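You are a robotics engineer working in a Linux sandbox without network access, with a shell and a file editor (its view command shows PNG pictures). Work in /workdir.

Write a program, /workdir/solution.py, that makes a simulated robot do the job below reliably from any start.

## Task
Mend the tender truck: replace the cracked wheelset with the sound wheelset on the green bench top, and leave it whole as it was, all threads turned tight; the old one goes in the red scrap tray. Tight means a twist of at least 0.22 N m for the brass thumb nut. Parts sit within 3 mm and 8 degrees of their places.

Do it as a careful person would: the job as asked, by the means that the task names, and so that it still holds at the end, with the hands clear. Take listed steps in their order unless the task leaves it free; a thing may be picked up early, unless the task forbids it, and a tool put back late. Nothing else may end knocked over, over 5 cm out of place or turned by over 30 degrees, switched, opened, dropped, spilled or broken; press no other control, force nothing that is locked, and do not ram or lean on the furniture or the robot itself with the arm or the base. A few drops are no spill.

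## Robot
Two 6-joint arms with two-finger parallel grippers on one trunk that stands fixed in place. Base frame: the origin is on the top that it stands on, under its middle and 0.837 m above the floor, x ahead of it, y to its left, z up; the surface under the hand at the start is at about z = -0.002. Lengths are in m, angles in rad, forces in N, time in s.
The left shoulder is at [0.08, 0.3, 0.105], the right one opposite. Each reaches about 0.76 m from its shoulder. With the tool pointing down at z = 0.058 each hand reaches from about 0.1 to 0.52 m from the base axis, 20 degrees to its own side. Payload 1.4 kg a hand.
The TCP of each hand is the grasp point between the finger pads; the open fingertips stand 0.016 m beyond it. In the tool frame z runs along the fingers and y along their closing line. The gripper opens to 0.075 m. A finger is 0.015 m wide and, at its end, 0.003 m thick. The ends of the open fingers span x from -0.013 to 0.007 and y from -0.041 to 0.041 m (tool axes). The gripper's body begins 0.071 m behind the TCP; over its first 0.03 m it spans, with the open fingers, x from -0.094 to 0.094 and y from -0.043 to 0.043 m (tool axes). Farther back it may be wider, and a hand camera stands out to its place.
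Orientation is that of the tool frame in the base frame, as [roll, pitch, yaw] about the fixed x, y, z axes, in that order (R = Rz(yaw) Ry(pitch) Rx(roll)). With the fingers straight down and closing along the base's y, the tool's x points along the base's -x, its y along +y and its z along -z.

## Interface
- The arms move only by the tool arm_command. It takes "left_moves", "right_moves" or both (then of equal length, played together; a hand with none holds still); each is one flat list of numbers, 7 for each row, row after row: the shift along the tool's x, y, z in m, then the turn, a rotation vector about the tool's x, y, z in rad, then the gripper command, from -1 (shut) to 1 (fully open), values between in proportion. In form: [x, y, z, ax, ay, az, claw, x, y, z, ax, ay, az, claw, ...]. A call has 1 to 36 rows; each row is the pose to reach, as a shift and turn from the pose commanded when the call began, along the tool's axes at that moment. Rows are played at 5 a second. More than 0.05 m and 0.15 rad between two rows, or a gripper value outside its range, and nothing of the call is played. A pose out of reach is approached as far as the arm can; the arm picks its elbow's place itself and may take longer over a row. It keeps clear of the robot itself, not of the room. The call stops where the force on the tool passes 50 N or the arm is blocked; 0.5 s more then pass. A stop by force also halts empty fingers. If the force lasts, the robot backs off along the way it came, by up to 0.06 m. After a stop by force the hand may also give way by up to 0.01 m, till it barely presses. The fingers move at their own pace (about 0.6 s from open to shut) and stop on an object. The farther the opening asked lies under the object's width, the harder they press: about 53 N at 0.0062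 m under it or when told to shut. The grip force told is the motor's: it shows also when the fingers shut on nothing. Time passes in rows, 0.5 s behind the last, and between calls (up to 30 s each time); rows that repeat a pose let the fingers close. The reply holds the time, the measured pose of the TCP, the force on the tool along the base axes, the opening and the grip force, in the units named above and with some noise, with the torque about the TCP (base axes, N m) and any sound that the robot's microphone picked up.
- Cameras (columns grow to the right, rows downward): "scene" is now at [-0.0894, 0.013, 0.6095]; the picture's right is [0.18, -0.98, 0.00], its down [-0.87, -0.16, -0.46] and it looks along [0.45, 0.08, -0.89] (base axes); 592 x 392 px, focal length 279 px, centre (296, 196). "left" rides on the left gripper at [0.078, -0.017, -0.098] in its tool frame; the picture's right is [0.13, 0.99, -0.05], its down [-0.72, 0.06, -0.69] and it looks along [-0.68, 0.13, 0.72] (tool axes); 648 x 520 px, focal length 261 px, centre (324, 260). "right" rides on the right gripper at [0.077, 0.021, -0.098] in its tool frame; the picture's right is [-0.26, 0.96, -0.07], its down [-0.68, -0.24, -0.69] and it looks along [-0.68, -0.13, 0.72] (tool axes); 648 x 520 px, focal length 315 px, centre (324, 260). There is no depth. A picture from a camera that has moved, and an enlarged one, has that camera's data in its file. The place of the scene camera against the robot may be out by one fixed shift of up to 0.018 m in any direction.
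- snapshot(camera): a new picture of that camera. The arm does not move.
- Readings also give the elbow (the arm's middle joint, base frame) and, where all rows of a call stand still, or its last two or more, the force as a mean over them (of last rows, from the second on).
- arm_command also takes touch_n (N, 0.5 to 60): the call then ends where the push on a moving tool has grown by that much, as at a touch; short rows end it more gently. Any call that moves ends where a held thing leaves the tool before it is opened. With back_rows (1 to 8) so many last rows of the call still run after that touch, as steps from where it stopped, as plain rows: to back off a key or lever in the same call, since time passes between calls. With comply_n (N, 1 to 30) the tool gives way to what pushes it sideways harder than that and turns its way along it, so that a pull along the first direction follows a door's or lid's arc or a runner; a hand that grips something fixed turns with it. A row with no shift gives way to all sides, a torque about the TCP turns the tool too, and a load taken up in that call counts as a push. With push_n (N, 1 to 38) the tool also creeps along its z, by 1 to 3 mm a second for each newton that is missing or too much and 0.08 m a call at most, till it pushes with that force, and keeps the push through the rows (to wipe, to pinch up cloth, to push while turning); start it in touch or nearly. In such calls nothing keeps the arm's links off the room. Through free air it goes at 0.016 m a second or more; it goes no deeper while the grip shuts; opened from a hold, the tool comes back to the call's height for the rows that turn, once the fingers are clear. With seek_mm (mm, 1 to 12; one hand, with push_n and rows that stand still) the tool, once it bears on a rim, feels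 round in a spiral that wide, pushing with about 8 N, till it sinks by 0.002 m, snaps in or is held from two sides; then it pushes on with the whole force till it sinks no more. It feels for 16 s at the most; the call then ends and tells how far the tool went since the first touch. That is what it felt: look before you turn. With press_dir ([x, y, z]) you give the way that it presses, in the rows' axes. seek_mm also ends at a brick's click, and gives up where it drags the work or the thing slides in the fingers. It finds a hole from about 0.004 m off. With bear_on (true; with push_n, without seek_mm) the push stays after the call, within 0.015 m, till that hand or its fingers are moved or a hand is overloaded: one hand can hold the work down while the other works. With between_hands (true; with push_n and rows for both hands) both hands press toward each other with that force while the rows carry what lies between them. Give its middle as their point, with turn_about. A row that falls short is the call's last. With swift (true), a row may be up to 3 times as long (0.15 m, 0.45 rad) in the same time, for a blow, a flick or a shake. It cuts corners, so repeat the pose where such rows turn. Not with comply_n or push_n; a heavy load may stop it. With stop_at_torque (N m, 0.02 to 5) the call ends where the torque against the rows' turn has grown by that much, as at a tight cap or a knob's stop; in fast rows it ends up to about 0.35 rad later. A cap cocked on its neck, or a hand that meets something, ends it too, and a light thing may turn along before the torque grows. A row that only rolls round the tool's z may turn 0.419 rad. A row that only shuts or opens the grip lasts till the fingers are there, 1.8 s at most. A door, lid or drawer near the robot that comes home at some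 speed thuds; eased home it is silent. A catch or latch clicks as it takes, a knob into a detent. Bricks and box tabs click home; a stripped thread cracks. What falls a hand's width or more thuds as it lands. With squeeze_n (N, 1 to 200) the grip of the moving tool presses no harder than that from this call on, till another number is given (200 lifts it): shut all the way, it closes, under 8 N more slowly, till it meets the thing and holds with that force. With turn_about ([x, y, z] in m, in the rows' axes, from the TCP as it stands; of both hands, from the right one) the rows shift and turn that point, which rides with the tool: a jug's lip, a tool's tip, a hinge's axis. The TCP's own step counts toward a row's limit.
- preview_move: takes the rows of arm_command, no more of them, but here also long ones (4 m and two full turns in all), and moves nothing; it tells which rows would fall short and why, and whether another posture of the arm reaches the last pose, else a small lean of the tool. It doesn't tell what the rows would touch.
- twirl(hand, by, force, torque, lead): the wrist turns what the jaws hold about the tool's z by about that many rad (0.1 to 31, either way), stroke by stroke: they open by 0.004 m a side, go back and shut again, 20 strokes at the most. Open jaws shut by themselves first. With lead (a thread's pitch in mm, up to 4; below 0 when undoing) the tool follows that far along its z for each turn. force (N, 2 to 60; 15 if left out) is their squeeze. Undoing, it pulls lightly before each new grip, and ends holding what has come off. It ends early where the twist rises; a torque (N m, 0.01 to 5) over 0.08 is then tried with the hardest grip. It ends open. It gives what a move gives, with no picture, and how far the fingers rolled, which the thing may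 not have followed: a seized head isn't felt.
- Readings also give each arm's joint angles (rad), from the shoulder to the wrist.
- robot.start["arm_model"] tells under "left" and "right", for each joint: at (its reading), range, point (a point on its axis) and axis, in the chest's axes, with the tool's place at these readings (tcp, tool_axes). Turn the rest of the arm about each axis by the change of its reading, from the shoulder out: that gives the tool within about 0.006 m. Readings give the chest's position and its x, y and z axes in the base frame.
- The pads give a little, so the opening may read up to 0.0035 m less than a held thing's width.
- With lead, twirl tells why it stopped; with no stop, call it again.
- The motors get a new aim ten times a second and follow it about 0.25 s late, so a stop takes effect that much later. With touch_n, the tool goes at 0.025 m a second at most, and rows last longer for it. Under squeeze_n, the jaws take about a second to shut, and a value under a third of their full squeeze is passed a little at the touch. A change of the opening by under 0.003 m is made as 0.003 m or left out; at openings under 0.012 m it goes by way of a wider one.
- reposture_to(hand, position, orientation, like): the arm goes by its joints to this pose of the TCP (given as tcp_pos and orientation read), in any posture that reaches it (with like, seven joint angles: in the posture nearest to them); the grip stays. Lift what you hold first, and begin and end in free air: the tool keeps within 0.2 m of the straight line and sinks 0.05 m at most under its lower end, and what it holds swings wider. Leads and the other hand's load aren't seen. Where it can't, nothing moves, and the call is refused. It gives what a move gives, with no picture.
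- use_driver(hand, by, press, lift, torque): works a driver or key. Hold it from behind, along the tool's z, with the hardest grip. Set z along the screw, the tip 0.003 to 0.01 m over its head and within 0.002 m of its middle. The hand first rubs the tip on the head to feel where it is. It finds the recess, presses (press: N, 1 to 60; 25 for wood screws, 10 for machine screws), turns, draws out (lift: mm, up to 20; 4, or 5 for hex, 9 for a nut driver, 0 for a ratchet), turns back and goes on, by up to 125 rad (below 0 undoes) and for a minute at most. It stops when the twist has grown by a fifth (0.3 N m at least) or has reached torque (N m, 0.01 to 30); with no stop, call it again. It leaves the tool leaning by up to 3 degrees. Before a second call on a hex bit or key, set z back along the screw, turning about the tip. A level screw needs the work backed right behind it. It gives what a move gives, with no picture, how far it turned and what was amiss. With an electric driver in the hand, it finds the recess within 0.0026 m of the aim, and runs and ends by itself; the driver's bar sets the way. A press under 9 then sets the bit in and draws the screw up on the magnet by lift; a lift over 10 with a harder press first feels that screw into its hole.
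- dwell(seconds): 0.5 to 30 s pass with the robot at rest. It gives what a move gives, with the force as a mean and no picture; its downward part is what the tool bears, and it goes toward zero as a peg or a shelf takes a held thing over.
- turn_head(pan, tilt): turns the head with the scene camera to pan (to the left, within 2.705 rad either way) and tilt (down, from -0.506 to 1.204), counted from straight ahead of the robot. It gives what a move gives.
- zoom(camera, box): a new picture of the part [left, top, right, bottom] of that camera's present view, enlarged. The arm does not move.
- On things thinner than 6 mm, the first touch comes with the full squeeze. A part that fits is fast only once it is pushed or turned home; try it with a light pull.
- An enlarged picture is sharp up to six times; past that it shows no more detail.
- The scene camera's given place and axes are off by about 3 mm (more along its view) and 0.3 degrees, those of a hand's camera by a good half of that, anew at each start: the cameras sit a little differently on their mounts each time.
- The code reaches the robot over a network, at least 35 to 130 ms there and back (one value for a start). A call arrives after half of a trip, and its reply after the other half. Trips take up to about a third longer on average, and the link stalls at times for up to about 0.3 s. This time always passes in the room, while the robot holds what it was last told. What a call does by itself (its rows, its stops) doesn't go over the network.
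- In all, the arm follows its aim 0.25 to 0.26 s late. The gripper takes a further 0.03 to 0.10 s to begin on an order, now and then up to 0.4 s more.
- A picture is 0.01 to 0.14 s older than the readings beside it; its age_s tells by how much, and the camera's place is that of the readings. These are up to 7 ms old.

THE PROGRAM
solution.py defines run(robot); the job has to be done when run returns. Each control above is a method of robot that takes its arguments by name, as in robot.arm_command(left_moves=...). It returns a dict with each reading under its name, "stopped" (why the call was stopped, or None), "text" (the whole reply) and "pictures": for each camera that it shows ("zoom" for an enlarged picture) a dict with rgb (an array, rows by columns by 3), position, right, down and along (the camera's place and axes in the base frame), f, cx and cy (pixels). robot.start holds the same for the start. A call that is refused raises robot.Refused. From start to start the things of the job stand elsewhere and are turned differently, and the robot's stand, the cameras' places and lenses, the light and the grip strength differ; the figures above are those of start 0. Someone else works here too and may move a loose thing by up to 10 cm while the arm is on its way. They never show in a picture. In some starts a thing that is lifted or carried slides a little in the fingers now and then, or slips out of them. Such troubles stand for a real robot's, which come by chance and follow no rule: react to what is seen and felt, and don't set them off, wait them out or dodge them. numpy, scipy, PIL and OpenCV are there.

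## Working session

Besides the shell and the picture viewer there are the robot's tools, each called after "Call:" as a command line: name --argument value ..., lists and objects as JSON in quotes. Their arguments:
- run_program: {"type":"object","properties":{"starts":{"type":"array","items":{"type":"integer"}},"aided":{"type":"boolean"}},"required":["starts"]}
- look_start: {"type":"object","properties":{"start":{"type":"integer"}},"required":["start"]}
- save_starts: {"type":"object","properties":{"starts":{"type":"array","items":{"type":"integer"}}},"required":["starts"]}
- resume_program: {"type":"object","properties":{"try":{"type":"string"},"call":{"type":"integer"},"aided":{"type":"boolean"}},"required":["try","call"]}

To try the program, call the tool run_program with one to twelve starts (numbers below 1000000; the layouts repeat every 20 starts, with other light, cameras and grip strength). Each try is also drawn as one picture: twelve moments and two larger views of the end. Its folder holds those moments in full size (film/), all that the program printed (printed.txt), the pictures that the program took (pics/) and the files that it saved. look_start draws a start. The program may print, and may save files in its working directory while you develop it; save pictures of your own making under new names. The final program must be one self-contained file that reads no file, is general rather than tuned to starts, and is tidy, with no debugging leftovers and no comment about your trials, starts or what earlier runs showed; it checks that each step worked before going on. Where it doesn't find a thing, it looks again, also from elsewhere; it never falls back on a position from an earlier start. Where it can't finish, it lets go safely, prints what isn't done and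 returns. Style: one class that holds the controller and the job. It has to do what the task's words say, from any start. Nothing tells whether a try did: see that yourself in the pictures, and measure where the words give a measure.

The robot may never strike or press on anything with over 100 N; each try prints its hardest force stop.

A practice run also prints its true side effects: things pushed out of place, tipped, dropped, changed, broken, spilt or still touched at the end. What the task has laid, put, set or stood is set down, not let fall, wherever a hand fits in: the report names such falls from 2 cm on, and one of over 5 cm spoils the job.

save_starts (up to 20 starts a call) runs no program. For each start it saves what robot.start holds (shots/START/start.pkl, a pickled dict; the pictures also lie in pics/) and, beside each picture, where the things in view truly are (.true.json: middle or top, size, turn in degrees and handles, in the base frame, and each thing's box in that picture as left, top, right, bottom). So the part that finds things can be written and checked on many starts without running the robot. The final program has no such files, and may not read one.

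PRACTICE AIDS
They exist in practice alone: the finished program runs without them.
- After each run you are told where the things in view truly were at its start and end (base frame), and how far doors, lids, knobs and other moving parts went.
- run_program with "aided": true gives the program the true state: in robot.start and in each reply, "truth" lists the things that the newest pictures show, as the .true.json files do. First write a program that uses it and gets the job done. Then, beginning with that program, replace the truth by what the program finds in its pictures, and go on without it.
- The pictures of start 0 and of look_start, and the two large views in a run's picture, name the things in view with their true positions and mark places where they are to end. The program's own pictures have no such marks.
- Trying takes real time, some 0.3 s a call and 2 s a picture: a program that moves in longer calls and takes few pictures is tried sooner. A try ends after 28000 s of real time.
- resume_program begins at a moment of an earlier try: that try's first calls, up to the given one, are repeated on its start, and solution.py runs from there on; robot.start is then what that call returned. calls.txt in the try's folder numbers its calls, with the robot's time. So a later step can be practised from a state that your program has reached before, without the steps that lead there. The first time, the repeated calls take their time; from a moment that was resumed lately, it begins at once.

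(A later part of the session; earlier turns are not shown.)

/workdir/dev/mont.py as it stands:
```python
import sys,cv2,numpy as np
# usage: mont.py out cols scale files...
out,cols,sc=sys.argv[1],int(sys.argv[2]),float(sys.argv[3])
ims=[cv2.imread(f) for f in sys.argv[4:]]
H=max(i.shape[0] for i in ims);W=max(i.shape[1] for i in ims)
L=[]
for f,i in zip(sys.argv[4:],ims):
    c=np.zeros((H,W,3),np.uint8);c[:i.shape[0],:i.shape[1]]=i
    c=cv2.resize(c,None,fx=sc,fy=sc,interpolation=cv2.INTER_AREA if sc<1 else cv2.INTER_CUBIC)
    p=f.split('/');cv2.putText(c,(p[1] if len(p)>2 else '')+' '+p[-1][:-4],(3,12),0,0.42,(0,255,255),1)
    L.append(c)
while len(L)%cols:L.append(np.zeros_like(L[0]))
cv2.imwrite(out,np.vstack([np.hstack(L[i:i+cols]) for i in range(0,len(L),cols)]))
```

```bash
cd /workdir/dev && cat o.sh sm.py replay.py ed.py; python3 sm.py 018; ls ../runs | tail -15
```

```text
#!/bin/bash
cat /workdir/runs/$1*/out.txt | sed 's/arm_c //; s/, / /g; s/^ *//; s/scene+//; s/ s=.*//; s/ q \[[^]]*\] */ /; s/squeeze_n/sq/; s/stop_at_torque/T/' | cut -c1-${2:-190}
# summary of a run: python3 sm.py 016 [start]
import sys,glob,re,numpy as np
for d in sorted(glob.glob('/workdir/runs/%s*'%sys.argv[1]),key=lambda d:int(d.split('start')[-1])):
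    L=open(d+'/out.txt').read().split('\n');out=[d.split('_')[-1]];force=0;last=None;n=0;cur=None;lo={}
    for l in L:
        w=l.split()
        if w and w[0].isdigit():
            n=int(w[0]);m=re.search(r'gap ([\d.]+) ([\d.]+)',l)
            if m:
                force=float(m[2])
                if force<5:last=None
            for key,t in(('left the tool','LEFT'),('heard:','HEARD'),('out of reach','REACH'),('would meet','MEET'),('blocked','BLOCK'),('force on','FORCE'),('REFUSED','REFUSED')):
                if re.search(key,l):out.append('%s@%d'%(t,n))
        elif l.startswith('STEP'):out.append('|%s%s@%d'%(w[1][:3],'>'+w[2][:2] if len(w)>2 else '',n))
        elif l.startswith('TROUBLE') and 'injected' not in l:out.append('TROUBLE@%d(%s)'%(n,' '.join(w[4:8])))
        elif l.startswith('DROP'):out.append('DROP')
        elif l.startswith('REGAINED'):out.append('->'+w[1])
        elif re.match(r'\w+Error|Refused',l):out.append('FAIL@%d %s'%(n,l[:70]))
        elif l.startswith('real'):out.append(l)
        elif len(w)>3 and w[1]=='in' and w[2] in('left','right') and force>5:
            v=np.array([float(x) for x in re.findall(r'-?[\d.]+',l.split('hand')[0])])
            if last is not None and np.linalg.norm((v-last)[:3])>1.5:out.append('slide@%d%s'%(n,np.round(v-last,1).tolist()))
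            last=v
    print(' '.join(out).replace(', ',','))
# offline access to a run: load(run) -> tape with pictures; state(run,n) -> Dbg object; view(m,tape,n)
import pickle,glob,os,sys
os.makedirs('/tmp/rp',exist_ok=True);os.chdir('/tmp/rp')
exec(open('/workdir/dev/sol.py').read());exec(open('/workdir/dev/dbg.py').read())
def log(*a):print(*a)
def load(run):
    d=glob.glob('/workdir/runs/%s*'%run)[0];tape=pickle.load(open(d+'/tape.pkl','rb'))
    files=[f for f in sorted(glob.glob(d+'/pics/*.png'),key=lambda f:int(os.path.basename(f).split('_')[0])) if '/000_' not in f]
    k=0 if os.path.exists(d+'/pics/000_scene.png') else len(tape[0][2]['pictures'])
    for i,(n,a,r) in enumerate(tape):
        for c,p in r['pictures'].items():
            if i==0:p['file']=d+'/pics/000_%s.png'%c
            elif k<len(files):p['file']=files[k];k+=1
    return tape
def pic(p):
    return {**p,'rgb':cv2.imread(p['file'])[...,::-1].copy()}
class Fake:
    Refused=Exception;n=0;truth=None
    def zoom(s,**k):return {'pictures':{'zoom':s.p}}
    def snapshot(s,camera):return {'pictures':{camera:s.p}}
def state(run,n):
    d=glob.glob('/workdir/runs/%s*'%run)[0]
    m=Dbg.__new__(Dbg);vars(m).update(pickle.load(open(d+'/state%d.pkl'%n,'rb')));m.robot=Fake()
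    for k,f in m.frames.items():
        if k in SHAPES:f.shape=SHAPES[k]
    return m
def fresh(tape):
    F=Fake();r=tape[0][2];F.start={**r,'pictures':{c:pic(p) for c,p in r['pictures'].items()}};return Dbg(F)
def view(m,tape,n,off=0):
    for j in range(n-off,-1,-1):
        if 'left_tcp_pos' in tape[j][2]:
            if m.reading is not tape[j][2]: m.note(tape[j][2])
            break
    name,a,r=tape[n-off];m.robot.p=pic(list(r['pictures'].values())[0]);m.robot.n=n;m.robot.truth=r.get('truth')
    return m.view(a['camera'])
def sub(f,a,b):
    s=open(f).read();assert s.count(a)==1,(f,s.count(a),a);open(f,'w').write(s.replace(a,b))
def method(f,name,new,indent='    '):
    import re
    s=open(f).read();i=s.index('\n'+indent+'def %s('%name)+1
    m=re.compile(r'\n\n+ {0,%d}\S'%len(indent)).search(s,i);j=m.start()+1 if m else len(s)
    open(f,'w').write(s[:i]+new.strip('\n')+'\n'+s[j:] if new else s[:i]+s[j:].lstrip('\n'))
start2 |und@19 |nut>be@125 DROP ->None |nut>be@148 |kee>be@180 DROP ->truck |kee>be@206 |cra>tr@237 TROUBLE@255(cracked does not come) ->truck |cra>tr@256 |spa>tr@287 |kee>tr@326 |nut>tr@364 |tig@399 real 1154 s
start17 |und@19 |nut>be@128 |kee>be@159 DROP ->truck |kee>be@182 |cra>tr@213 |spa>tr@243 |kee>tr@306 TROUBLE@314(keeper is not where) ->None |kee>tr@317 REACH@323 MEET@323 TROUBLE@323(right hand was held) ->None |kee>tr@324 REACH@328 MEET@328 TROUBLE@328(right hand was held) ->None |kee>tr@329 REACH@334 MEET@334 TROUBLE@334(right hand was held) ->None |kee>tr@335 REACH@339 MEET@339 TROUBLE@339(right hand was held) ->None |kee>tr@340 REACH@344 MEET@344 TROUBLE@344(right hand was held) ->None |kee>tr@345 REACH@350 MEET@350 TROUBLE@350(right hand was held) ->None |kee>tr@351 REACH@355 MEET@355 TROUBLE@355(right hand was held) ->None |kee>tr@356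 REACH@360 MEET@360 TROUBLE@360(right hand was held) ->None |kee>tr@361 |nut>tr@408 |tig@446 real 1398 s
start19 |und@19 |nut>be@137 DROP ->None |nut>be@160 |kee>be@188 DROP ->None |kee>be@211 |cra>tr@242 |spa>tr@277 DROP ->None |spa>tr@297 DROP ->None |spa>tr@318 DROP ->None |spa>tr@339 DROP ->None |spa>tr@372 |kee>tr@411 TROUBLE@416(keeper is not where) ->None |kee>tr@419 REACH@431 MEET@431 REACH@434 MEET@434 REACH@437 MEET@437 TROUBLE@440(fingers missed the keeper.) ->None |kee>tr@442 REACH@452 MEET@452 REACH@455 MEET@455 REACH@458 MEET@458 TROUBLE@461(fingers missed the keeper.) ->None |kee>tr@463 REACH@474 MEET@474 REACH@477 MEET@477 REACH@480 MEET@480 TROUBLE@483(fingers missed the keeper.) ->None |kee>tr@485 REACH@495 MEET@495 REACH@498 MEET@498 REACH@501 MEET@501 TROUBLE@504(fingers missed the keeper.) ->None |kee>tr@506 REACH@516 MEET@516 REACH@519 MEET@519 REACH@522 MEET@522 TROUBLE@525(fingers missed the keeper.) ->None |kee>tr@527 REACH@538 MEET@538 REACH@541 MEET@541 REACH@544 MEET@544 TROUBLE@547(fingers missed the keeper.) ->None |kee>tr@549 REACH@556 MEET@556 REACH@559 MEET@559 REACH@562 MEET@562 REACH@565 MEET@565 TROUBLE@568(fingers missed the keeper.) ->None |kee>tr@570 |nut>tr@721 FORCE@741 TROUBLE@741(fingers missed the nut.) ->None |nut>tr@743 TROUBLE@764(fingers missed the nut.) ->None |nut>tr@766 TROUBLE@785(fingers missed the nut.) ->None |nut>tr@787 DROP ->None |nut>tr@813 |tig@852 TROUBLE@956(does not show in) real 2804 s
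start20 |und@19 |nut>be@153 |kee>be@186 |cra>tr@218 DROP ->None |cra>tr@240 |spa>tr@275 |kee>tr@313 DROP ->None |kee>tr@333 TROUBLE@333(can take the keeper) real 818 s
start21 |und@19 |nut>be@139 |kee>be@169 |cra>tr@201 |spa>tr@237 |kee>tr@275 DROP ->None |kee>tr@295 TROUBLE@295(can take the keeper) real 648 s
start23 |und@19 |nut>be@125 |kee>be@155 DROP ->None |kee>be@178 LEFT@197 TROUBLE@197(keeper has slipped out) ->None |kee>be@199 DROP ->None |kee>be@221 REACH@229 MEET@229 REACH@232 MEET@232 REACH@235 MEET@235 REACH@238 MEET@238 TROUBLE@241(fingers missed the keeper.) ->None |kee>be@243 |cra>tr@280 REACH@303 |spa>tr@318 |kee>tr@362 DROP ->None |kee>tr@388 DROP LEFT@440 TROUBLE@440(keeper has slipped out) ->None |kee>tr@442 |nut>tr@484 |tig@513 real 1660 s
start24 |und@19 |nut>be@135 DROP ->None |nut>be@158 |kee>be@192 LEFT@213 TROUBLE@213(keeper has slipped out) ->None |kee>be@215 |cra>tr@254 DROP ->None |cra>tr@279 DROP ->None |cra>tr@308 DROP ->None |cra>tr@331 |spa>tr@363 |kee>tr@401 DROP ->None |kee>tr@421 REACH@429 MEET@429 TROUBLE@429(right hand was held) ->None |kee>tr@430 REACH@434 MEET@434 TROUBLE@434(right hand was held) ->None |kee>tr@435 REACH@440 MEET@440 TROUBLE@440(right hand was held) ->None |kee>tr@441 REACH@445 MEET@445 TROUBLE@445(right hand was held) ->None |kee>tr@446 REACH@450 MEET@450 TROUBLE@450(right hand was held) ->None |kee>tr@451 REACH@456 MEET@456 TROUBLE@456(right hand was held) ->None |kee>tr@457 REACH@461 MEET@461 TROUBLE@461(right hand was held) ->None |kee>tr@462 REACH@466 MEET@466 TROUBLE@466(right hand was held) ->None |kee>tr@467 REACH@472 MEET@472 TROUBLE@472(right hand was held) ->None |kee>tr@473 REACH@477 MEET@477 TROUBLE@477(right hand was held) ->None |kee>tr@478 REACH@482 MEET@482 TROUBLE@482(right hand was held) TROUBLE@483(no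 getting on with) real 1514 s
start25 |und@19 |nut>be@130 DROP ->None |nut>be@153 |kee>be@187 |cra>tr@220 |spa>tr@252 DROP ->None |spa>tr@275 |kee>tr@332 DROP ->None |kee>tr@368 |nut>tr@405 slide@435[0.9,0.2,-1.4,-1.3,0.0,0.0] |tig@446 TROUBLE@599(sound is not where) ->truck TROUBLE@604(sound is not where) ->truck TROUBLE@609(sound is not where) ->truck TROUBLE@614(sound is not where) ->truck TROUBLE@619(sound is not where) ->truck TROUBLE@624(sound is not where) ->truck TROUBLE@629(sound is not where) ->truck TROUBLE@634(sound is not where) ->truck TROUBLE@639(sound is not where) ->truck TROUBLE@644(sound is not where) ->truck TROUBLE@649(sound is not where) ->truck TROUBLE@654(sound is not where) TROUBLE@657(no getting on with) real 2634 s
start28 |und@19 |nut>be@135 |kee>be@165 DROP ->None |kee>be@188 DROP ->None |kee>be@212 |cra>tr@243 |spa>tr@274 DROP ->truck |spa>tr@294 |kee>tr@294 |nut>tr@333 |tig@368 real 1196 s
start31 |und@19 |nut>be@129 |kee>be@159 |cra>tr@193 |spa>tr@229 |kee>tr@267 DROP ->None |kee>tr@287 DROP ->None |kee>tr@308 DROP ->None |kee>tr@332 LEFT@356 TROUBLE@356(keeper has slipped out) ->truck |kee>tr@358 |nut>tr@358 |tig@388 real 1212 s
start33 |und@19 |nut>be@123 |kee>be@156 |cra>tr@190 |spa>tr@221 TROUBLE@245(spare is not where) |spa>be@245 ->bench |spa>tr@259 TROUBLE@279(spare is not where) |spa>be@279 |spa>be@279 TROUBLE@290(hand cannot reach its) real 617 s
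start36 |und@19 |nut>be@128 DROP ->None |nut>be@151 DROP ->None |nut>be@172 |kee>be@204 DROP ->None |kee>be@227 DROP ->None |kee>be@248 DROP ->None |kee>be@269 DROP ->None |kee>be@289 TROUBLE@299(keeper is not where) ->None |kee>be@318 TROUBLE@320(can take the keeper) real 1538 s
017_start7
017_start8
017_start9
018_start17
018_start19
018_start2
018_start20
018_start21
018_start23
018_start24
018_start25
018_start28
018_start31
018_start33
018_start36
```

```bash
cd /workdir/runs/018_start33 && awk '/STEP spare/{p=1} p' out.txt | cut -c1-230 | head -150
```

```text
STEP spare truck
224 340s arm_c r n36 aim[266.2, -317.9, 181.1]  at [267.0, -317.8, 180.4] F [-0.4, -1.5, -0.2] Tz 0.03 gap 29.3 0.1 q [1.46, -0.06]  
PLAN spare truck right tips [0.0, -38.0, 11.8] head 0.0 tilt 0.0 goal [200.4, -147.4, 53.6] 86.8 0.2s
226 345s arm_c r n18 aim[220.1, -337.7, 92.6]  at [219.9, -337.4, 93.3] F [1.0, -0.9, 1.0] Tz 0.06 gap 29.3 0.0 q [1.23, 0.67]  
   fit@228 scene+right spare=0.71 s=1.0719
    spare in right [2.3, 41.8, 63.4] [0.5, -2.2, 0.6] hand err [-1.1, -4.9, -1.9] [0.3, 1.5, 0.8]
    spare in truck [210.5, 58.0, -28.3] [0.1, 0.1, 30.0] | true [0.253, -0.319, 0.028] -63.0 11 err [0.7, 0.3, 0.1]
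229 347s arm_c r n2 aim[220.8, -331.0, 77.6]  at [220.9, -330.7, 77.8] F [-1.6, -0.9, -1.3] Tz 0.07 gap 29.3 0.1 q [1.15, 0.73]  
   fit@231 scene+right spare=0.72 s=1.0720
    spare in right [-0.7, 37.9, 48.7] [0.2, 0.2, -0.2] hand err [-1.5, -4.1, -1.1] [-0.2, 1.4, 0.7]
    spare in truck [210.4, 57.9, -28.4] [-0.1, 0.0, 30.1] | true [0.253, -0.319, 0.028] -63.0 11 err [0.6, 0.4, -0.1]
232 351s arm_c r n10 aim[222.0, -331.3, 57.0]  at [221.1, -331.1, 57.0] F [-1.4, 1.0, -0.7] Tz -0.01 gap 29.3 0.0 q [1.07, 0.73]  
   fit@234 scene+right spare=0.73 s=1.0721
    spare in right [-1.8, 37.8, 27.8] [-0.1, 0.9, 0.1] hand err [-1.7, -2.6, -1.2] [-1.2, 0.9, 0.7]
    spare in truck [210.3, 57.8, -28.4] [-0.1, 0.0, 30.1] | true [0.253, -0.319, 0.028] -63.0 11 err [0.5, 0.5, -0.1]
235 354s arm_c r n9 aim[222.1, -333.0, 56.9]  at [221.3, -332.9, 56.4] F [-1.1, 1.1, -0.5] Tz -0.04 gap 29.3 0.1 q [1.07, 0.71]  
   fit@237 scene+right spare=0.75 s=1.0720
    spare in right [-0.8, 38.2, 27.1] [-0.4, -0.1, 0.2] hand err [-1.8, -1.9, -1.6] [-1.3, 0.9, 0.8]
    spare in truck [210.4, 57.9, -28.7] [-0.0, 0.1, 30.0] | true [0.253, -0.319, 0.028] -63.0 11 err [0.6, 0.5, -0.4]
238 356s arm_c r n1 aim[222.1, -333.0, 56.9] {'squeeze_n': 200} at [221.5, -332.7, 56.5] F [0.4, 0.3, -0.1] Tz -0.03 gap 13.3 57.6 q [1.07, 0.71]  
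239 358s arm_c r n6 aim[222.1, -333.0, 72.8]  at [221.4, -332.7, 70.5] F [-3.1, 0.1, -3.1] Tz 0.02 gap 13.3 58.0 q [1.13, 0.71]  
   fit@241 scene+right spare=0.80 s=1.0719
    spare in right [-0.6, 38.2, 27.2] [-0.4, -0.0, 0.2] hand err [-1.7, -2.6, -1.2] [-1.3, 0.9, 0.8]
    spare in truck [211.0, 57.6, -15.5] [0.1, 0.0, 30.1] | true [0.253, -0.319, 0.042] -63.0 12 err [0.3, -0.2, -0.3]
242 365s arm_c r n32 aim[240.6, -147.6, 102.0]  at [238.6, -146.9, 113.1] F [1.4, 1.3, 9.1] Tz 0.0 gap 13.4 58.1 q [1.23, -0.68]  
   fit@244 scene+right jig=0.90 truck=0.71 sound=0.75 spare=0.76 s=1.0722
    spare in right [-0.2, 38.2, 26.5] [-0.4, -0.0, 0.1] hand err [2.5, -1.2, 1.9] [-1.7, -2.2, 0.2]
    spare in truck [51.3, 6.0, 25.9] [1.5, -3.4, 179.4] | true [0.205, -0.145, 0.085] 87.0 12 err [0.2, -0.2, 1.4]
245 370s arm_c r n9 aim[235.0, -148.9, 91.7]  at [224.4, -149.8, 100.2] F [0.6, 1.2, 9.7] Tz 0.05 gap 13.6 58.3 q [1.23, -0.68]  
   fit@247 scene+right jig=0.81 truck=0.25 sound=0.24 spare=0.77 s=1.0721
   fit@247 scene+right jig=0.82 truck=0.25 sound=0.25 spare=0.77 s=1.0722
   fit@247 right+scene jig=0.82 truck=0.31 sound=0.22 spare=0.76 s=1.0722
   fit@247 scene+right sound=0.39 s=1.0722
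   fit@247 right+scene sound=0.35 s=1.0722
    spare in right [-0.4, 38.5, 25.9] [-1.5, -0.0, 0.1] hand err [1.5, -0.9, 1.9] [-1.7, -2.3, 0.7]
    spare in truck [54.4, -12.4, 17.4] [-1.2, -2.9, -179.8] | true [0.187, -0.148, 0.076] 86.0 11 err [0.3, 0.6, 0.9]
TROUBLE Looking again: the spare is not where it was.
   SAVED 247
STEP spare bench
PLAN spare bench right tips [-0.3, -38.2, 10.9] head 0.1 tilt 1.5 goal [0.0, -120.0, 25.2] 86.5 0.0s
248 379s arm_c r n20 aim[36.3, -121.8, 64.2]  at [36.4, -122.8, 65.2] F [1.6, -0.3, -0.1] Tz 0.0 gap 13.5 57.9 q [1.07, 0.15]  
   fit@250 scene+right spare=0.76 s=1.0722
251 380s arm_c r n1 aim[32.3, -125.3, 55.7]  at [33.7, -125.0, 56.6] F [-1.4, 2.1, 1.5] Tz -0.04 gap 13.4 58.2 q [1.03, 0.16]  
252 381s arm_c r n1 aim[32.3, -125.3, 52.7]  at [33.5, -125.5, 54.5] F [-0.9, 0.3, 2.0] Tz 0.01 gap 13.4 57.9 q [1.03, 0.16]  
253 382s arm_c r n1 aim[32.3, -125.3, 49.7]  at [33.4, -125.5, 54.4] F [-0.6, 0.1, 3.8] Tz 0.01 gap 13.4 58.4 q [1.03, 0.16]  
254 383s arm_c r n1 aim[33.4, -125.5, 54.4]  at [33.5, -125.7, 54.7] F [-0.4, 0.1, 1.0] Tz -0.01 gap 13.4 58.6 q [1.03, 0.16]  
255 384s arm_c r n1 aim[33.4, -125.5, 54.4] {'squeeze_n': 200} at [33.6, -125.6, 54.6] F [0.1, 0.0, -0.6] Tz -0.01 gap 28.4 0.0 q [1.03, 0.16]  
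256 386s arm_c r n5 aim[34.2, -126.2, 79.4]  at [33.7, -126.8, 78.1] F [0.4, 0.4, -0.8] Tz 0.0 gap 28.4 0.0 q [1.13, 0.16]  
   fit@258 scene+right spare=0.79 s=1.0724
    spare in right [-6.0, 38.9, 50.6] [-1.7, -0.1, -0.0] hand err [5.3, 2.9, -1.5] [-1.6, -3.5, 0.4]
    spare in truck [35.4, -186.2, -31.5] [-0.1, -0.4, 179.9] | true [0.002, -0.115, 0.024] 86.0 2 err [0.3, -0.7, 1.1]
   SAVED 258
259 392s arm_c r n25 aim[262.5, -321.0, 182.4]  at [261.7, -319.7, 182.0] F [-0.7, 0.2, -1.2] Tz 0.04 gap 28.4 0.0 q [1.49, -0.1]  
   fit@260 scene spare=0.16 s=1.0724
   fit@261 scene spare=0.82 s=1.0725
REGAINED bench
    spare in truck [35.4, -186.2, -31.5] [-0.1, -0.4, 179.9] | true [0.002, -0.115, 0.024] 86.0 2 err [0.3, -0.7, 1.1]
STEP spare truck
PLAN spare truck right tips [0.0, -38.1, 11.8] head 0.0 tilt 0.0 goal [200.5, -147.8, 52.3] 86.5 0.2s
263 399s arm_c r n24 aim[35.1, -121.0, 94.5]  at [35.1, -120.3, 96.0] F [0.3, 0.2, 1.9] Tz -0.05 gap 28.4 0.0 q [1.17, 0.19]  
   fit@265 scene+right spare=0.81 s=1.0724
    spare in right [5.1, 43.0, 66.8] [-4.6, 3.0, -0.1] hand err [4.6, 3.7, -1.0] [-1.6, -3.7, 0.4]
    spare in truck [35.4, -186.2, -31.5] [-0.1, -0.4, 179.9] | true [0.002, -0.115, 0.024] 86.0 2 err [0.4, -0.6, 1.2]
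266 401s arm_c r n2 aim[35.8, -121.7, 73.9]  at [34.5, -122.0, 75.5] F [-1.8, 2.6, 1.9] Tz -0.08 gap 28.4 0.1 q [1.11, 0.13]  
   fit@268 scene+right spare=0.79 s=1.0724
    spare in right [-1.2, 37.8, 48.6] [-0.1, 1.6, 0.2] hand err [4.5, 1.4, -1.2] [-0.5, -3.8, 0.8]
    spare in truck [35.3, -186.2, -31.2] [-0.2, -0.4, 180.0] | true [0.002, -0.115, 0.024] 86.0 2 err [0.3, -0.6, 1.4]
269 405s arm_c r n10 aim[38.3, -118.8, 51.9]  at [37.4, -119.4, 51.9] F [-0.2, -1.3, 0.8] Tz -0.01 gap 28.4 0.0 q [1.02, 0.12]  
   fit@271 scene+right spare=0.78 s=1.0724
    spare in right [-0.0, 40.3, 25.6] [-0.1, -0.0, -0.1] hand err [5.2, 1.3, -1.2] [-0.6, -3.8, 0.8]
    spare in truck [35.3, -186.2, -31.2] [-0.2, -0.4, 179.9] | true [0.002, -0.115, 0.024] 86.0 2 err [0.4, -0.5, 1.4]
272 408s arm_c r n9 aim[36.7, -118.7, 53.4]  at [35.9, -119.5, 53.2] F [0.6, -1.1, -0.2] Tz -0.02 gap 28.4 0.2 q [1.03, 0.12]  
   fit@274 scene+right spare=0.78 s=1.0724
    spare in right [0.0, 39.0, 26.8] [-0.1, 0.3, -0.0] hand err [5.0, 1.4, -1.3] [-0.5, -3.8, 0.8]
    spare in truck [35.3, -186.2, -31.2] [-0.4, -0.4, 180.0] | true [0.002, -0.115, 0.024] 86.0 2 err [0.3, -0.6, 1.4]
275 410s arm_c r n1 aim[36.7, -118.7, 53.4] {'squeeze_n': 200} at [35.7, -119.5, 53.2] F [-0.1, -0.5, -0.2] Tz 0.0 gap 13.4 58.0 q [1.03, 0.12]  
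276 412s arm_c r n6 aim[36.7, -118.7, 69.3]  at [35.9, -119.1, 66.5] F [0.9, 0.0, -0.5] Tz 0.0 gap 13.3 58.1 q [1.09, 0.12]  
   fit@278 scene+right spare=0.79 s=1.0725
    spare in right [-0.1, 38.3, 26.7] [-0.6, -0.0, 0.0] hand err [5.0, 1.6, -1.3] [-0.5, -3.9, 0.8]
    spare in truck [34.8, -185.7, -18.8] [-0.3, 0.3, 180.0] | true [0.003, -0.115, 0.037] 86.0 2 err [0.0, -0.1, 1.7]
279 417s arm_c r n20 aim[233.5, -151.9, 101.3]  at [233.1, -150.9, 101.9] F [-0.7, 1.3, 1.4] Tz -0.08 gap 13.3 58.0 q [1.25, -0.7]  
   fit@281 scene+right jig=0.81 truck=0.26 sound=0.23 spare=0.78 s=1.0726
   fit@281 scene+right jig=0.81 truck=0.25 sound=0.23 spare=0.78 s=1.0726
   fit@281 right+scene jig=0.81 truck=0.26 sound=0.23 spare=0.77 s=1.0726
   fit@281 scene+right sound=0.26 s=1.0726
   fit@281 right+scene sound=0.28 s=1.0726
    spare in right [0.2, 38.1, 26.3] [-0.2, -0.0, -0.0] hand err [2.0, -0.6, 2.5] [-1.8, -2.7, 0.7]
    spare in truck [55.2, -3.9, 19.2] [-1.3, 1.0, 179.4] | true [0.197, -0.149, 0.077] 86.0 1 err [-0.3, 0.1, 1.5]
TROUBLE Looking again: the spare is not where it was.
   SAVED 281
STEP spare bench
PLAN spare bench right tips [0.1, -38.1, 10.5] head -0.0 tilt 0.2 goal [0.0, -480.0, 24.9] -93.2 0.1s
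STEP spare bench
PLAN spare bench right tips [0.1, -38.1, 10.5] head -0.0 tilt 0.2 goal [0.0, -480.0, 24.9] -93.2 0.0s
282 423s arm_c r n1 aim[233.5, -151.9, 98.3]  at [232.2, -151.0, 99.4] F [-1.0, 1.0, 0.6] Tz 0.0 gap 13.3 57.5 q [1.24, -0.7]  
283 424s arm_c r n1 aim[233.5, -151.9, 95.3]  at [232.7, -150.8, 96.2] F [0.3, 0.0, 0.5] Tz 0.03 gap 13.3 57.7 q [1.23, -0.7]  
284 425s arm_c r n1 aim[233.5, -151.9, 92.3]  at [232.4, -151.8, 94.0] F [0.3, -0.4, 0.5] Tz -0.01 gap 13.3 58.0 q [1.23, -0.7]  
285 426s arm_c r n1 aim[233.5, -151.9, 89.3]  at [232.5, -151.9, 90.7] F [2.2, 1.3, 2.0] Tz 0.02 gap 13.3 57.8 q [1.21, -0.7]  
286 427s arm_c r n1 aim[233.5, -151.9, 86.3]  at [232.6, -152.0, 88.8] F [-0.9, -0.3, 2.6] Tz 0.01 gap 13.3 58.2 q [1.2, -0.7]  
287 428s arm_c r n1 aim[233.5, -151.9, 83.3]  at [232.4, -151.8, 88.8] F [0.9, 0.9, 5.3] Tz -0.01 gap 13.3 58.2 q [1.2, -0.7]  
288 428s arm_c r n1 aim[232.4, -151.8, 88.8]  at [231.9, -152.3, 88.9] F [-1.1, -0.8, -0.2] Tz 0.01 gap 13.3 57.9 q [1.21, -0.7]  
289 429s arm_c r n1 aim[232.4, -151.8, 88.8] {'squeeze_n': 200} at [232.0, -152.1, 88.8] F [-0.7, 0.1, -0.6] Tz 0.01 gap 28.3 0.0 q [1.2, -0.7]  
290 434s arm_c r n17 aim[265.8, -317.5, 178.4]  at [264.1, -317.0, 176.7] F [0.9, 1.1, 0.0] Tz 0.01 gap 28.3 0.0 q [1.46, -0.08]  
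TROUBLE Stopped: the right hand cannot reach its next place. Not done: fit the sound wheelset; put the keeper plate back; put the nut on and tighten it; centre the wheelsets; check the work.
real 617 s
```

```bash
cd /workdir/runs/018_start33 && cat printed.txt | head; ls | head -100 | tr '\n' ' '; python3 /workdir/dev/mont.py /tmp/a.png 2 0.9 f244_0s.jpg f244_1r.jpg f247_0s.jpg f247_1r.jpg; ls film
```

```text
Stopped: the right hand cannot reach its next place. Not done: fit the sound wheelset; put the keeper plate back; put the nut on and tighten it; centre the wheelsets; check the work.
calls.txt f003_0l.jpg f004_0r.jpg f009_0s.jpg f009_1s.jpg f011_0s.jpg f014_h.jpg f017_0s.jpg f017_1l.jpg f021_0s.jpg f021_1r.jpg f026_0s.jpg f026_1r.jpg f029_0s.jpg f029_1r.jpg f032_0s.jpg f032_1r.jpg f037_0s.jpg f037_1r.jpg f042_0s.jpg f042_1r.jpg f047_0s.jpg f047_1r.jpg f052_0s.jpg f052_1r.jpg f057_0s.jpg f057_1r.jpg f062_0s.jpg f062_1r.jpg f067_0s.jpg f067_1r.jpg f072_0s.jpg f072_1r.jpg f077_0s.jpg f077_1r.jpg f082_0s.jpg f082_1r.jpg f087_0s.jpg f087_1r.jpg f092_0s.jpg f092_1r.jpg f097_0s.jpg f097_1r.jpg f100_0s.jpg f100_1r.jpg f105_0s.jpg f105_1r.jpg f110_0s.jpg f110_1r.jpg f115_0s.jpg f115_1r.jpg f120_0s.jpg f120_1r.jpg f125_0s.jpg f125_1r.jpg f130_0s.jpg f130_1r.jpg f133_0s.jpg f133_1r.jpg f136_0s.jpg f136_1r.jpg f139_0s.jpg f139_1r.jpg f143_0s.jpg f143_1r.jpg f146_0s.jpg f146_1r.jpg f149_0s.jpg f149_1r.jpg f158_0s.jpg f158_1r.jpg f163_0s.jpg f163_1r.jpg f166_0s.jpg f166_1r.jpg f169_0s.jpg f169_1r.jpg f173_0s.jpg f173_1r.jpg f176_0s.jpg f176_1r.jpg f179_0s.jpg f179_1r.jpg f188_0s.jpg f188_1r.jpg f192_0s.jpg f196_0s.jpg f196_1r.jpg f199_0s.jpg f199_1r.jpg f202_0s.jpg f202_1r.jpg f206_0s.jpg f206_1r.jpg f209_0s.jpg f209_1r.jpg f212_0s.jpg f212_1r.jpg f223_0s.jpg f223_1r.jpg 00_0s.png
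01_8s.png
02_28s.png
03_68s.png
04_91s.png
05_122s.png
06_156s.png
07_199s.png
08_241s.png
09_299s.png
10_365s.png
11_434s.png
```

View /tmp/a.png

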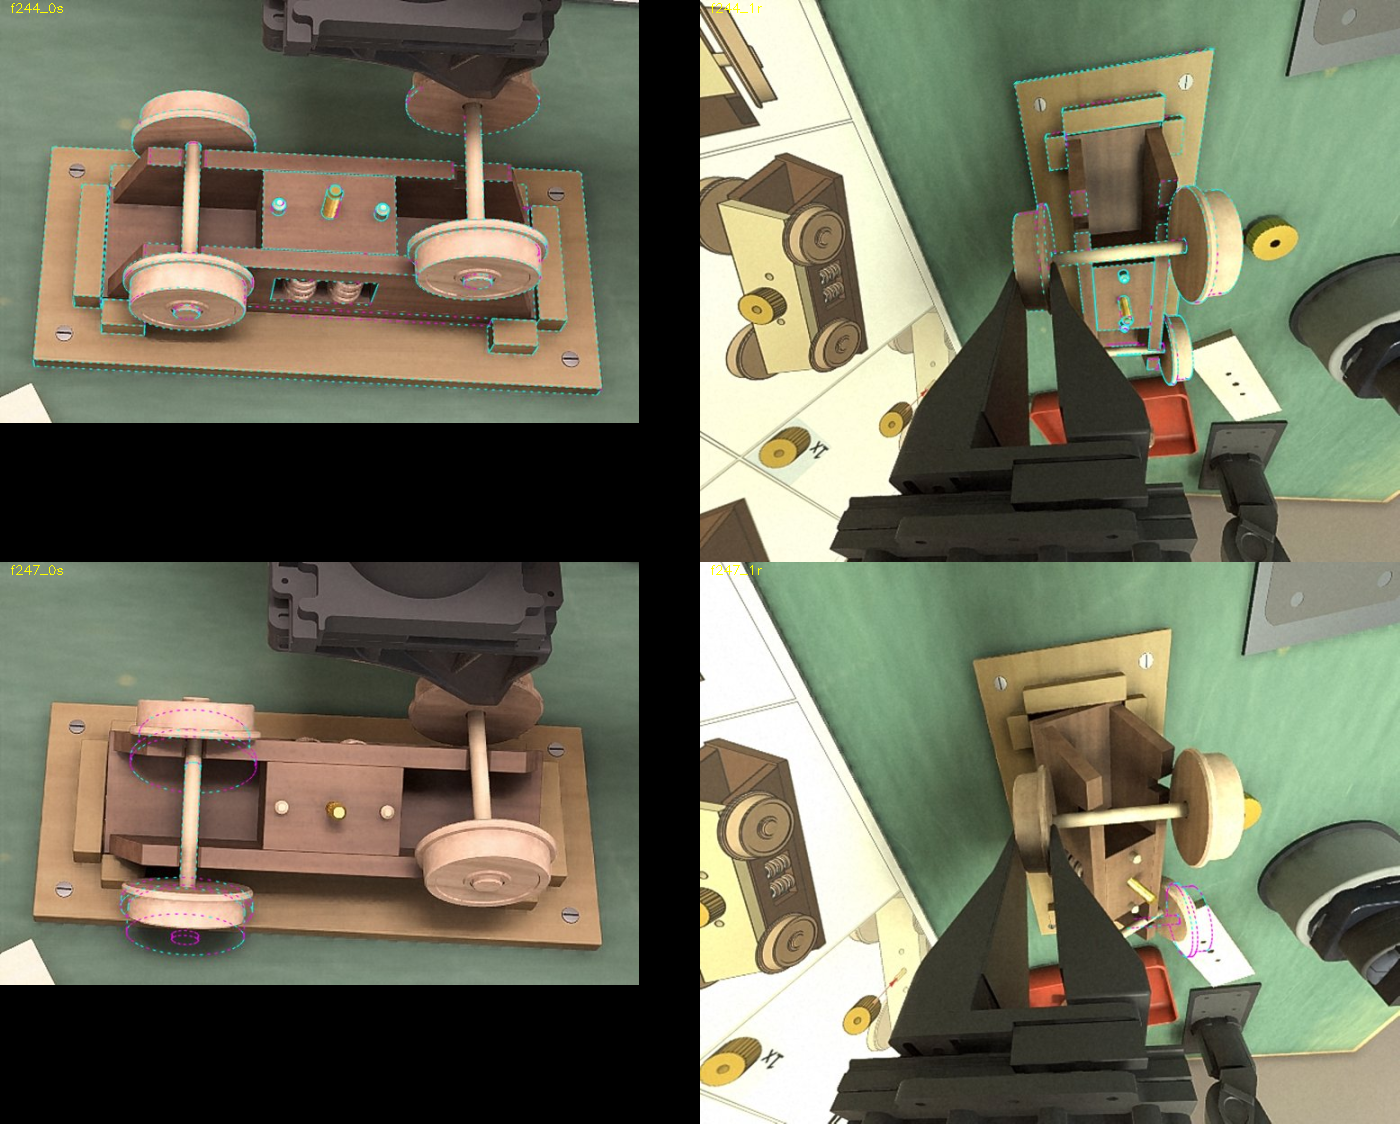

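```bash
cd /workdir/runs; for s in 17 19 23 24; do echo == $s; grep -n -m2 -B8 "would meet" 018_start$s/out.txt | grep -E "PLAN|meet" | cut -c1-700; done
```

```text
== 17
401-PLAN keeper truck right tips [0.0, 0.0, 2.1] head -180.0 tilt 0.0 goal [330.9, -92.9, 56.5] -90.3 0.4s
402:323 472s arm_c r n23 aim[99.4, -157.0, 58.3]  at [100.2, -155.5, 67.6] F [-0.7, 0.3, 0.5] Tz -0.04 gap 62.1 0.0 q [1.12, -0.18]  ["right hand out of reach, approached as far as the arm can: row 23 (row 23: the arm would meet the robot's body; short by 0.007 m and 0.0 rad)"]
411-PLAN keeper truck right tips [0.0, 0.0, 2.1] head -180.0 tilt 0.0 goal [330.9, -92.9, 56.5] -90.3 0.4s
412:328 483s arm_c r n23 aim[99.4, -157.0, 58.3]  at [98.1, -156.5, 69.6] F [0.2, 0.1, 0.0] Tz 0.02 gap 62.1 0.1 q [1.13, -0.18]  ["right hand out of reach, approached as far as the arm can: row 23 (row 23: the arm would meet the robot's body; short by 0.011 m and 0.0 rad)"]
== 19
580:431 905s arm_c r n10 aim[103.7, -13.1, 12.2]  at [103.7, -12.4, 30.5] F [-0.3, 0.0, 0.1] Tz -0.08 gap 60.7 0.1 q [0.96, -0.43]  ["right hand out of reach, approached as far as the arm can: row 1 (row 1: the arm would meet the robot's body; short by 0.007 m and 0.0 rad)"]
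584:434 906s arm_c r n10 aim[103.1, -13.8, 8.0]  at [103.7, -12.5, 30.6] F [-0.1, 0.7, 1.0] Tz -0.05 gap 60.7 0.0 q [0.96, -0.43]  ["right hand out of reach, approached as far as the arm can: row 1 (row 1: the arm would meet the robot's body; short by 0.011 m and 0.0 rad)"]
== 23
277-PLAN keeper bench right tips [0.0, 0.0, 2.7] head -180.0 tilt 8.0 goal [390.0, -240.0, -3.3] -94.1 0.6s
282:229 420s arm_c r n4 aim[115.7, -27.6, 37.4]  at [119.6, -25.9, 40.1] F [0.3, 1.4, 1.2] Tz 0.02 gap 60.7 0.1 q [1.03, -0.28]  ["right hand out of reach, approached as far as the arm can: row 4 (row 4: the arm would meet the robot's body; short by 0.004 m and 0.0 rad)"]
288:232 423s arm_c r n11 aim[98.6, -38.6, 16.1]  at [119.6, -26.1, 40.2] F [-0.3, 1.2, 0.7] Tz 0.01 gap 60.7 0.0 q [1.03, -0.28]  ["right hand out of reach, approached as far as the arm can: row 1 (row 1: the arm would meet the robot's body; short by 0.011 m and 0.017 rad)"]
== 24
542-PLAN keeper truck right tips [19.8, 0.0, 4.9] head -180.0 tilt 36.0 goal [254.7, -25.8, 52.5] -88.9 0.3s
543:429 736s arm_c r n20 aim[167.4, -142.7, 55.1]  at [169.6, -143.2, 82.0] F [1.5, 0.3, 2.2] Tz -0.02 gap 59.8 0.0 q [0.96, -0.66]  ["right hand out of reach, approached as far as the arm can: row 19 (row 19: the arm would meet the robot's body; short by 0.006 m and 0.0 rad)"]
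552-PLAN keeper truck right tips [19.8, 0.0, 4.9] head -180.0 tilt 36.0 goal [254.7, -25.8, 52.5] -88.9 0.3s
553:434 746s arm_c r n20 aim[167.4, -142.7, 55.1]  at [168.0, -142.6, 82.2] F [1.5, 0.2, 1.9] Tz 0.13 gap 59.8 0.1 q [0.96, -0.66]  ["right hand out of reach, approached as far as the arm can: row 19 (row 19: the arm would meet the robot's body; short by 0.008 m and 0.0 rad)"]
```

```bash
cd /workdir/runs && grep -h "^PLAN" 01[678]_start*/out.txt | grep -E "(nut|keeper) bench" | sed 's/tips.*goal//' | awk '{print $2,$4,$5,$6,$7,$8}' | tr '\n' ';' | cut -c1-5000
```

```text
nut left [195.0, 30.0, 0.8] -34.1;keeper left [120.0, 15.0, 0.8] -94.2;nut right [150.0, -15.0, -0.2] 5.7;keeper right [165.0, -150.0, -0.2] -84.3;keeper right [165.0, -150.0, -0.2] -84.4;keeper right [165.0, -150.0, -0.2] -84.4;nut right [180.0, -30.0, -0.6] 25.9;keeper right [150.0, 45.0, -0.6] -124.1;nut right [135.0, -15.0, 0.1] 31.2;keeper right [105.0, 90.0, 0.1] -88.8;keeper right [105.0, 90.0, 0.1] -89.0;keeper right [105.0, 90.0, 0.1] -89.0;nut left [135.0, 0.0, 1.5] -28.4;keeper right [330.0, -195.0, 1.5] -118.4;nut left [180.0, 45.0, 0.1] -53.7;keeper left [135.0, 120.0, 0.1] -113.8;nut right [180.0, -30.0, -4.9] -28.0;keeper left [90.0, -90.0, -4.9] -118.0;keeper left [90.0, -90.0, -4.8] -118.0;nut left [225.0, 30.0, -5.3] -25.5;keeper left [150.0, 0.0, -4.8] -85.5;nut left [195.0, 15.0, -4.0] -27.5;keeper left [135.0, -15.0, -3.7] -87.5;nut right [90.0, -90.0, -7.4] 26.6;keeper right [90.0, 90.0, -7.0] -63.4;nut left [225.0, 15.0, -4.7] -5.3;keeper left [150.0, 0.0, -4.8] -95.4;nut left [135.0, 15.0, -4.7] -30.5;keeper left [135.0, -90.0, -4.3] -60.6;nut right [165.0, -30.0, -6.1] 34.2;keeper right [360.0, -270.0, -6.1] -115.8;nut left [225.0, 15.0, -4.7] 6.4;keeper left [150.0, -0.0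, -4.7] -83.6;nut right [210.0, -30.0, -3.3] 61.3;keeper right [135.0, -15.0, -3.0] -88.7;nut right [225.0, -0.0, -6.3] 65.3;keeper right [150.0, 15.0, -5.5] -84.7;nut left [135.0, 0.0, -4.4] -27.8;keeper right [300.0, -225.0, -4.4] -117.8;nut left [180.0, 45.0, -3.4] -54.0;keeper left [135.0, 120.0, -2.7] -113.9;nut right [180.0, 0.0, -2.6] 31.9;keeper left [120.0, -30.0, -1.8] -88.1;nut right [210.0, -60.0, -2.3] 59.7;keeper right [150.0, -30.0, -1.0] -90.3;keeper right [150.0, -30.0, -0.5] -90.3;nut right [195.0, -45.0, -3.2] 59.3;nut right [180.0, 15.0, -1.8] -30.7;keeper right [120.0, -15.0, -0.9] -90.7;keeper right [120.0, -15.0, -0.8] -90.8;nut right [210.0, -30.0, -3.1] 61.3;nut right [210.0, -105.0, -2.2] -28.6;keeper right [210.0, 30.0, -1.6] -88.6;keeper right [210.0, 30.0, -1.5] -88.8;nut left [195.0, 15.0, -2.3] -34.0;keeper left [135.0, 45.0, -2.4] -94.1;nut right [165.0, -30.0, -3.7] 28.0;keeper right [135.0, 75.0, -2.4] -92.1;nut right [195.0, -0.0, -4.1] 25.9;keeper right [120.0, -15.0, -3.6] -94.1;keeper right [390.0, -240.0, -3.4] -94.1;keeper left [135.0, 30.0, -3.0] -94.1;keeper right [390.0, -240.0, -3.3] -94.1;keeper left [150.0, 105.0, -3.3] -94.1;keeper left [120.0, -45.0, -3.6] -94.0;nut right [135.0, -15.0, -4.1] 31.2;nut right [135.0, -15.0, -3.4] 91.2;keeper right [105.0, 90.0, -2.7] -88.8;keeper right [120.0, -120.0, -2.7] -59.0;nut left [135.0, -0.0, -0.8] -28.3;nut right [135.0, 60.0, -1.4] 31.7;keeper left [120.0, -60.0, -0.5] -118.3;nut left [180.0, 45.0, -1.5] -53.6;keeper left [135.0, 120.0, 0.1] -113.8;keeper right [345.0, -135.0, -0.1] -113.8;keeper right [135.0, 120.0, 0.2] -113.8;nut right [165.0, -45.0, -3.8] 35.7;keeper right [120.0, 75.0, -1.6] -84.2;nut right [90.0, -90.0, -2.6] 26.7;keeper right [90.0, 90.0, -1.9] -63.3;nut right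 [165.0, -30.0, -3.4] 34.2;nut right [150.0, 30.0, -4.2] -25.8;nut right [120.0, -60.0, -3.9] -55.8;keeper right [135.0, 45.0, -3.6] -55.8;keeper right [345.0, -270.0, -3.6] -115.9;keeper right [135.0, 45.0, -2.9] -55.9;keeper right [345.0, -270.0, -2.7] -115.9;keeper right [135.0, 45.0, -2.6] -55.9;
```

```bash
cd /workdir/runs && grep -l preview */calls.txt | head; grep -h -i -A3 "preview" 00*/printed.txt | cut -c1-600 | head -20; cd 018_start19; ls f4[123]*; python3 /workdir/dev/mont.py /tmp/a.png 2 0.9 film/06*.png f433_0s.jpg f433_1r.jpg ../018_start24/f420_h.jpg
```

```text
004_start0/calls.txt
f413_0r.jpg
f413_0s.jpg
f413_1r.jpg
f413_1s.jpg
f418_0r.jpg
f418_0s.jpg
f418_1r.jpg
f418_1s.jpg
f420_0s.jpg
f421_0s.jpg
f423_h.jpg
f427_0s.jpg
f427_1r.jpg
f430_0s.jpg
f430_1r.jpg
f433_0s.jpg
f433_1r.jpg
f436_0s.jpg
f436_1r.jpg
f439_0s.jpg
f439_1r.jpg[ WARN:0@0.023] global loadsave.cpp:275 findDecoder imread_('../018_start24/f420_h.jpg'): can't open/read file: check file path/integrity
Traceback (most recent call last):
  File "/workdir/dev/mont.py", line 5, in <module>
    H=max(i.shape[0] for i in ims);W=max(i.shape[1] for i in ims)
  File "/workdir/dev/mont.py", line 5, in <genexpr>
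    H=max(i.shape[0] for i in ims);W=max(i.shape[1] for i in ims)
          ^^^^^^^
AttributeError: 'NoneType' object has no attribute 'shape'
```

View /tmp/a.png

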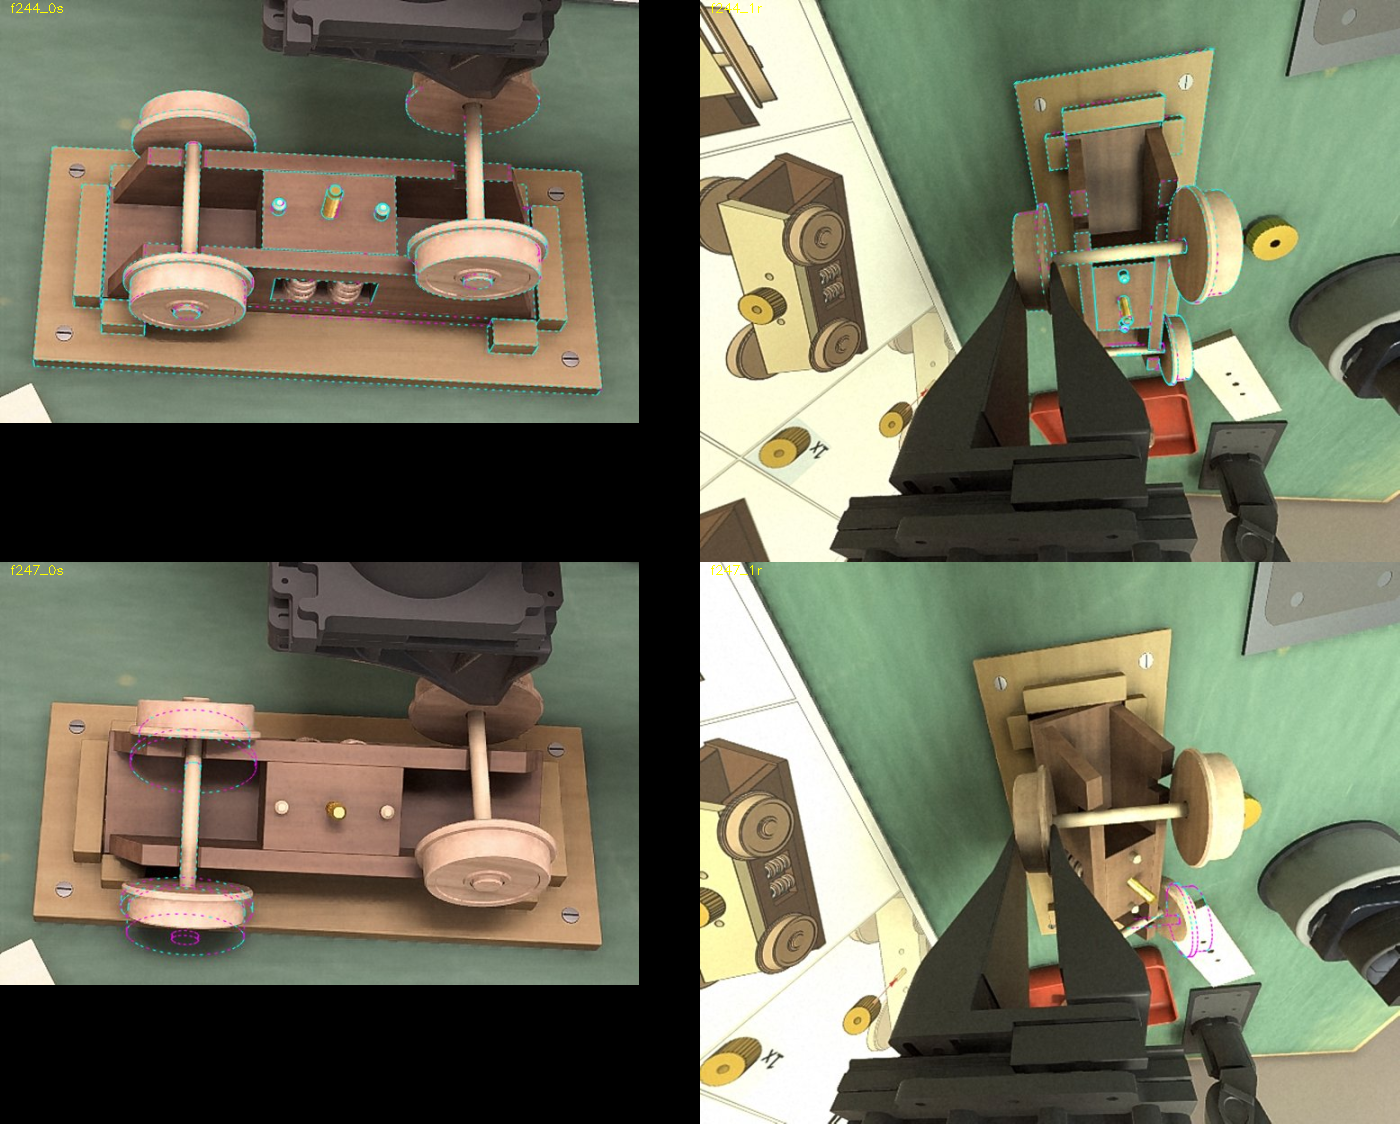

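```bash
cd /workdir/runs && grep preview 004_start0/calls.txt | head -3; cat 004_start0/printed.txt | cut -c1-500 | head -20; cd 018_start19; python3 /workdir/dev/mont.py /tmp/a.png 2 0.8 film/06*.png f433_0s.jpg f433_1r.jpg $(ls ../018_start24/f42*_h.jpg | head -1)
```

```text
1 0.1 s preview_move
2 0.2 s preview_move
right hand would fall short: row 1 (row 1: joint 4 at its end (1 is at the shoulder); short by 0.026 m and 0.0 rad; no clear posture reaches the last pose from here; it does with the tool turned by [0.192, -0.192, 0.0] rad about the base axes)
right hand would fall short: row 1 (row 1: joint 4 at its end (1 is at the shoulder); short by 0.27 m and 0.0 rad; no clear posture reaches the last pose from here)
1 turn_head rt 0.5 []
2 snapshot rt 0.5 ['taken']
3 arm_command t 2.5 rt 0.3 p [ 395.6 -296.2  121.8] e [0. 0. 0.] [0. 0. 0.] F [0.3, 0.2, 0.7] [0.01, 0.01, 0.0] gap 0.0751 0.0 None [] ["right joints allow a turn about the tool's z of: [2.094, -2.094]"]
4 arm_command t 3.7 rt 0.5 p [ 355.4 -296.3  161.6] e [  9.8  -0.1 -10.2] [-0.1 -0.3  0.1] F [2.1, 0.9, 1.0] [0.02, -0.07, -0.03] gap 0.0751 0.1 None [] ['right hand out of reach, approached as far as the arm can: row 3 (row 3: joint 4 at its end (1 is at the shoulder); short by 0.011 m and 0.0 rad)', "right joints allow a turn about the tool's z of: [2.094, -2.094]"]
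5 reposture_to t 4.8 rt 0.5 p [ 301.5 -198.7  159.7] e [ 1.5  1.3 -0.3] [ 0.3  0.  -0.8] F [3.1, 1.2, 0.9] [0.08, 0.01, -0.05] gap 0.0751 0.0 None [] []
6 arm_command t 6.3 rt 0.5 p [ 300.9 -198.1  159.5] e [ 0.9  1.9 -0.5] [ 0.3  0.1 -0.7] F [1.7, 0.1, 1.0] [0.03, -0.03, -0.08] gap 0.0751 0.0 None [] ["right joints allow a turn about the tool's z of: [2.443, -1.745]"]
7 arm_command t 8.1 rt 0.7 p [309.9 -60.4 154.3] e [ -1.1 -19.4  -0.7] [ 0.4 -0.3 -5. ] F [-4.1, -3.9, -3.2] [0.03, -0.03, -0.03] gap 0.0751 0.0 None [] ['right hand out of reach, approached as far as the arm can: row 6 (row 6: joint 4 at its end (1 is at the shoulder); short by 0.018 m and 0.087 rad)', "right joints allow a turn about the tool's z of: [0.175, -1.396]"]
8 snapshot rt 0.8 ['taken']
9 zoom rt 0.4 ['4.55 times; it has an f, cx and cy of its own']
10 arm_command t 9.2 rt 0.3 p [310.7 -51.3 152.5] e [ -0.3 -70.3  -2.5] [ 0.4 -0.2 -4.6] F [-2.6, -1.4, -1.2] [0.02, -0.03, 0.03] gap 0.0751 0.2 None [] ['right hand out of reach, approached as far as the arm can: row 1 (row 1: joint 4 at its end (1 is at the shoulder); short by 0.02 m and 0.0 rad)', "right joints allow a turn about the tool's z of: [0.175, -1.396]"]
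11 snapshot rt 0.7 ['taken']
12 zoom rt 0.5 ['4.55 times; it has an f, cx and cy of its own']
13 arm_command t 10.4 rt 0.3 p [311.  -50.1 120.2] e [  0.  -69.1  -4.8] [ 0.1 -0.  -4.6] F [4.2, 4.4, 1.7] [-0.02, 0.02, 0.04] gap 0.0751 0.1 None [] ["right joints allow a turn about the tool's z of: [2.793, -1.396]"]
14 snapshot rt 0.6 ['taken']
15 zoom rt 0.4 ['4.55 times; it has an f, cx and cy of its own']
16 snapshot rt 0.4 ['taken']
17 arm_command t 11.6 rt 0.3 p [311.2 -50.4 119.9] e [ -0.8 -69.4  -5.1] [ 0.1 -0.  -4.6] F [1.2, 0.6, 1.3] [0.02, -0.03, -0.02] gap 0.0751 0.0 None [] ["right joints allow a turn about the tool's z of: [2.793, -1.396]"]
18 arm_command t 12.5 rt 0.3 p [311.3 -50.4 119.9] e [ -1.7 -69.4  -5.1] [ 0.   0.1 -4.7] F [-0.9, -0.5, -1.4] [0.03, 0.01, -0.02] gap 0.0751 0.0 None [] ["right joints allow a turn about the tool's z of: [2.793, -1.396]"]
```

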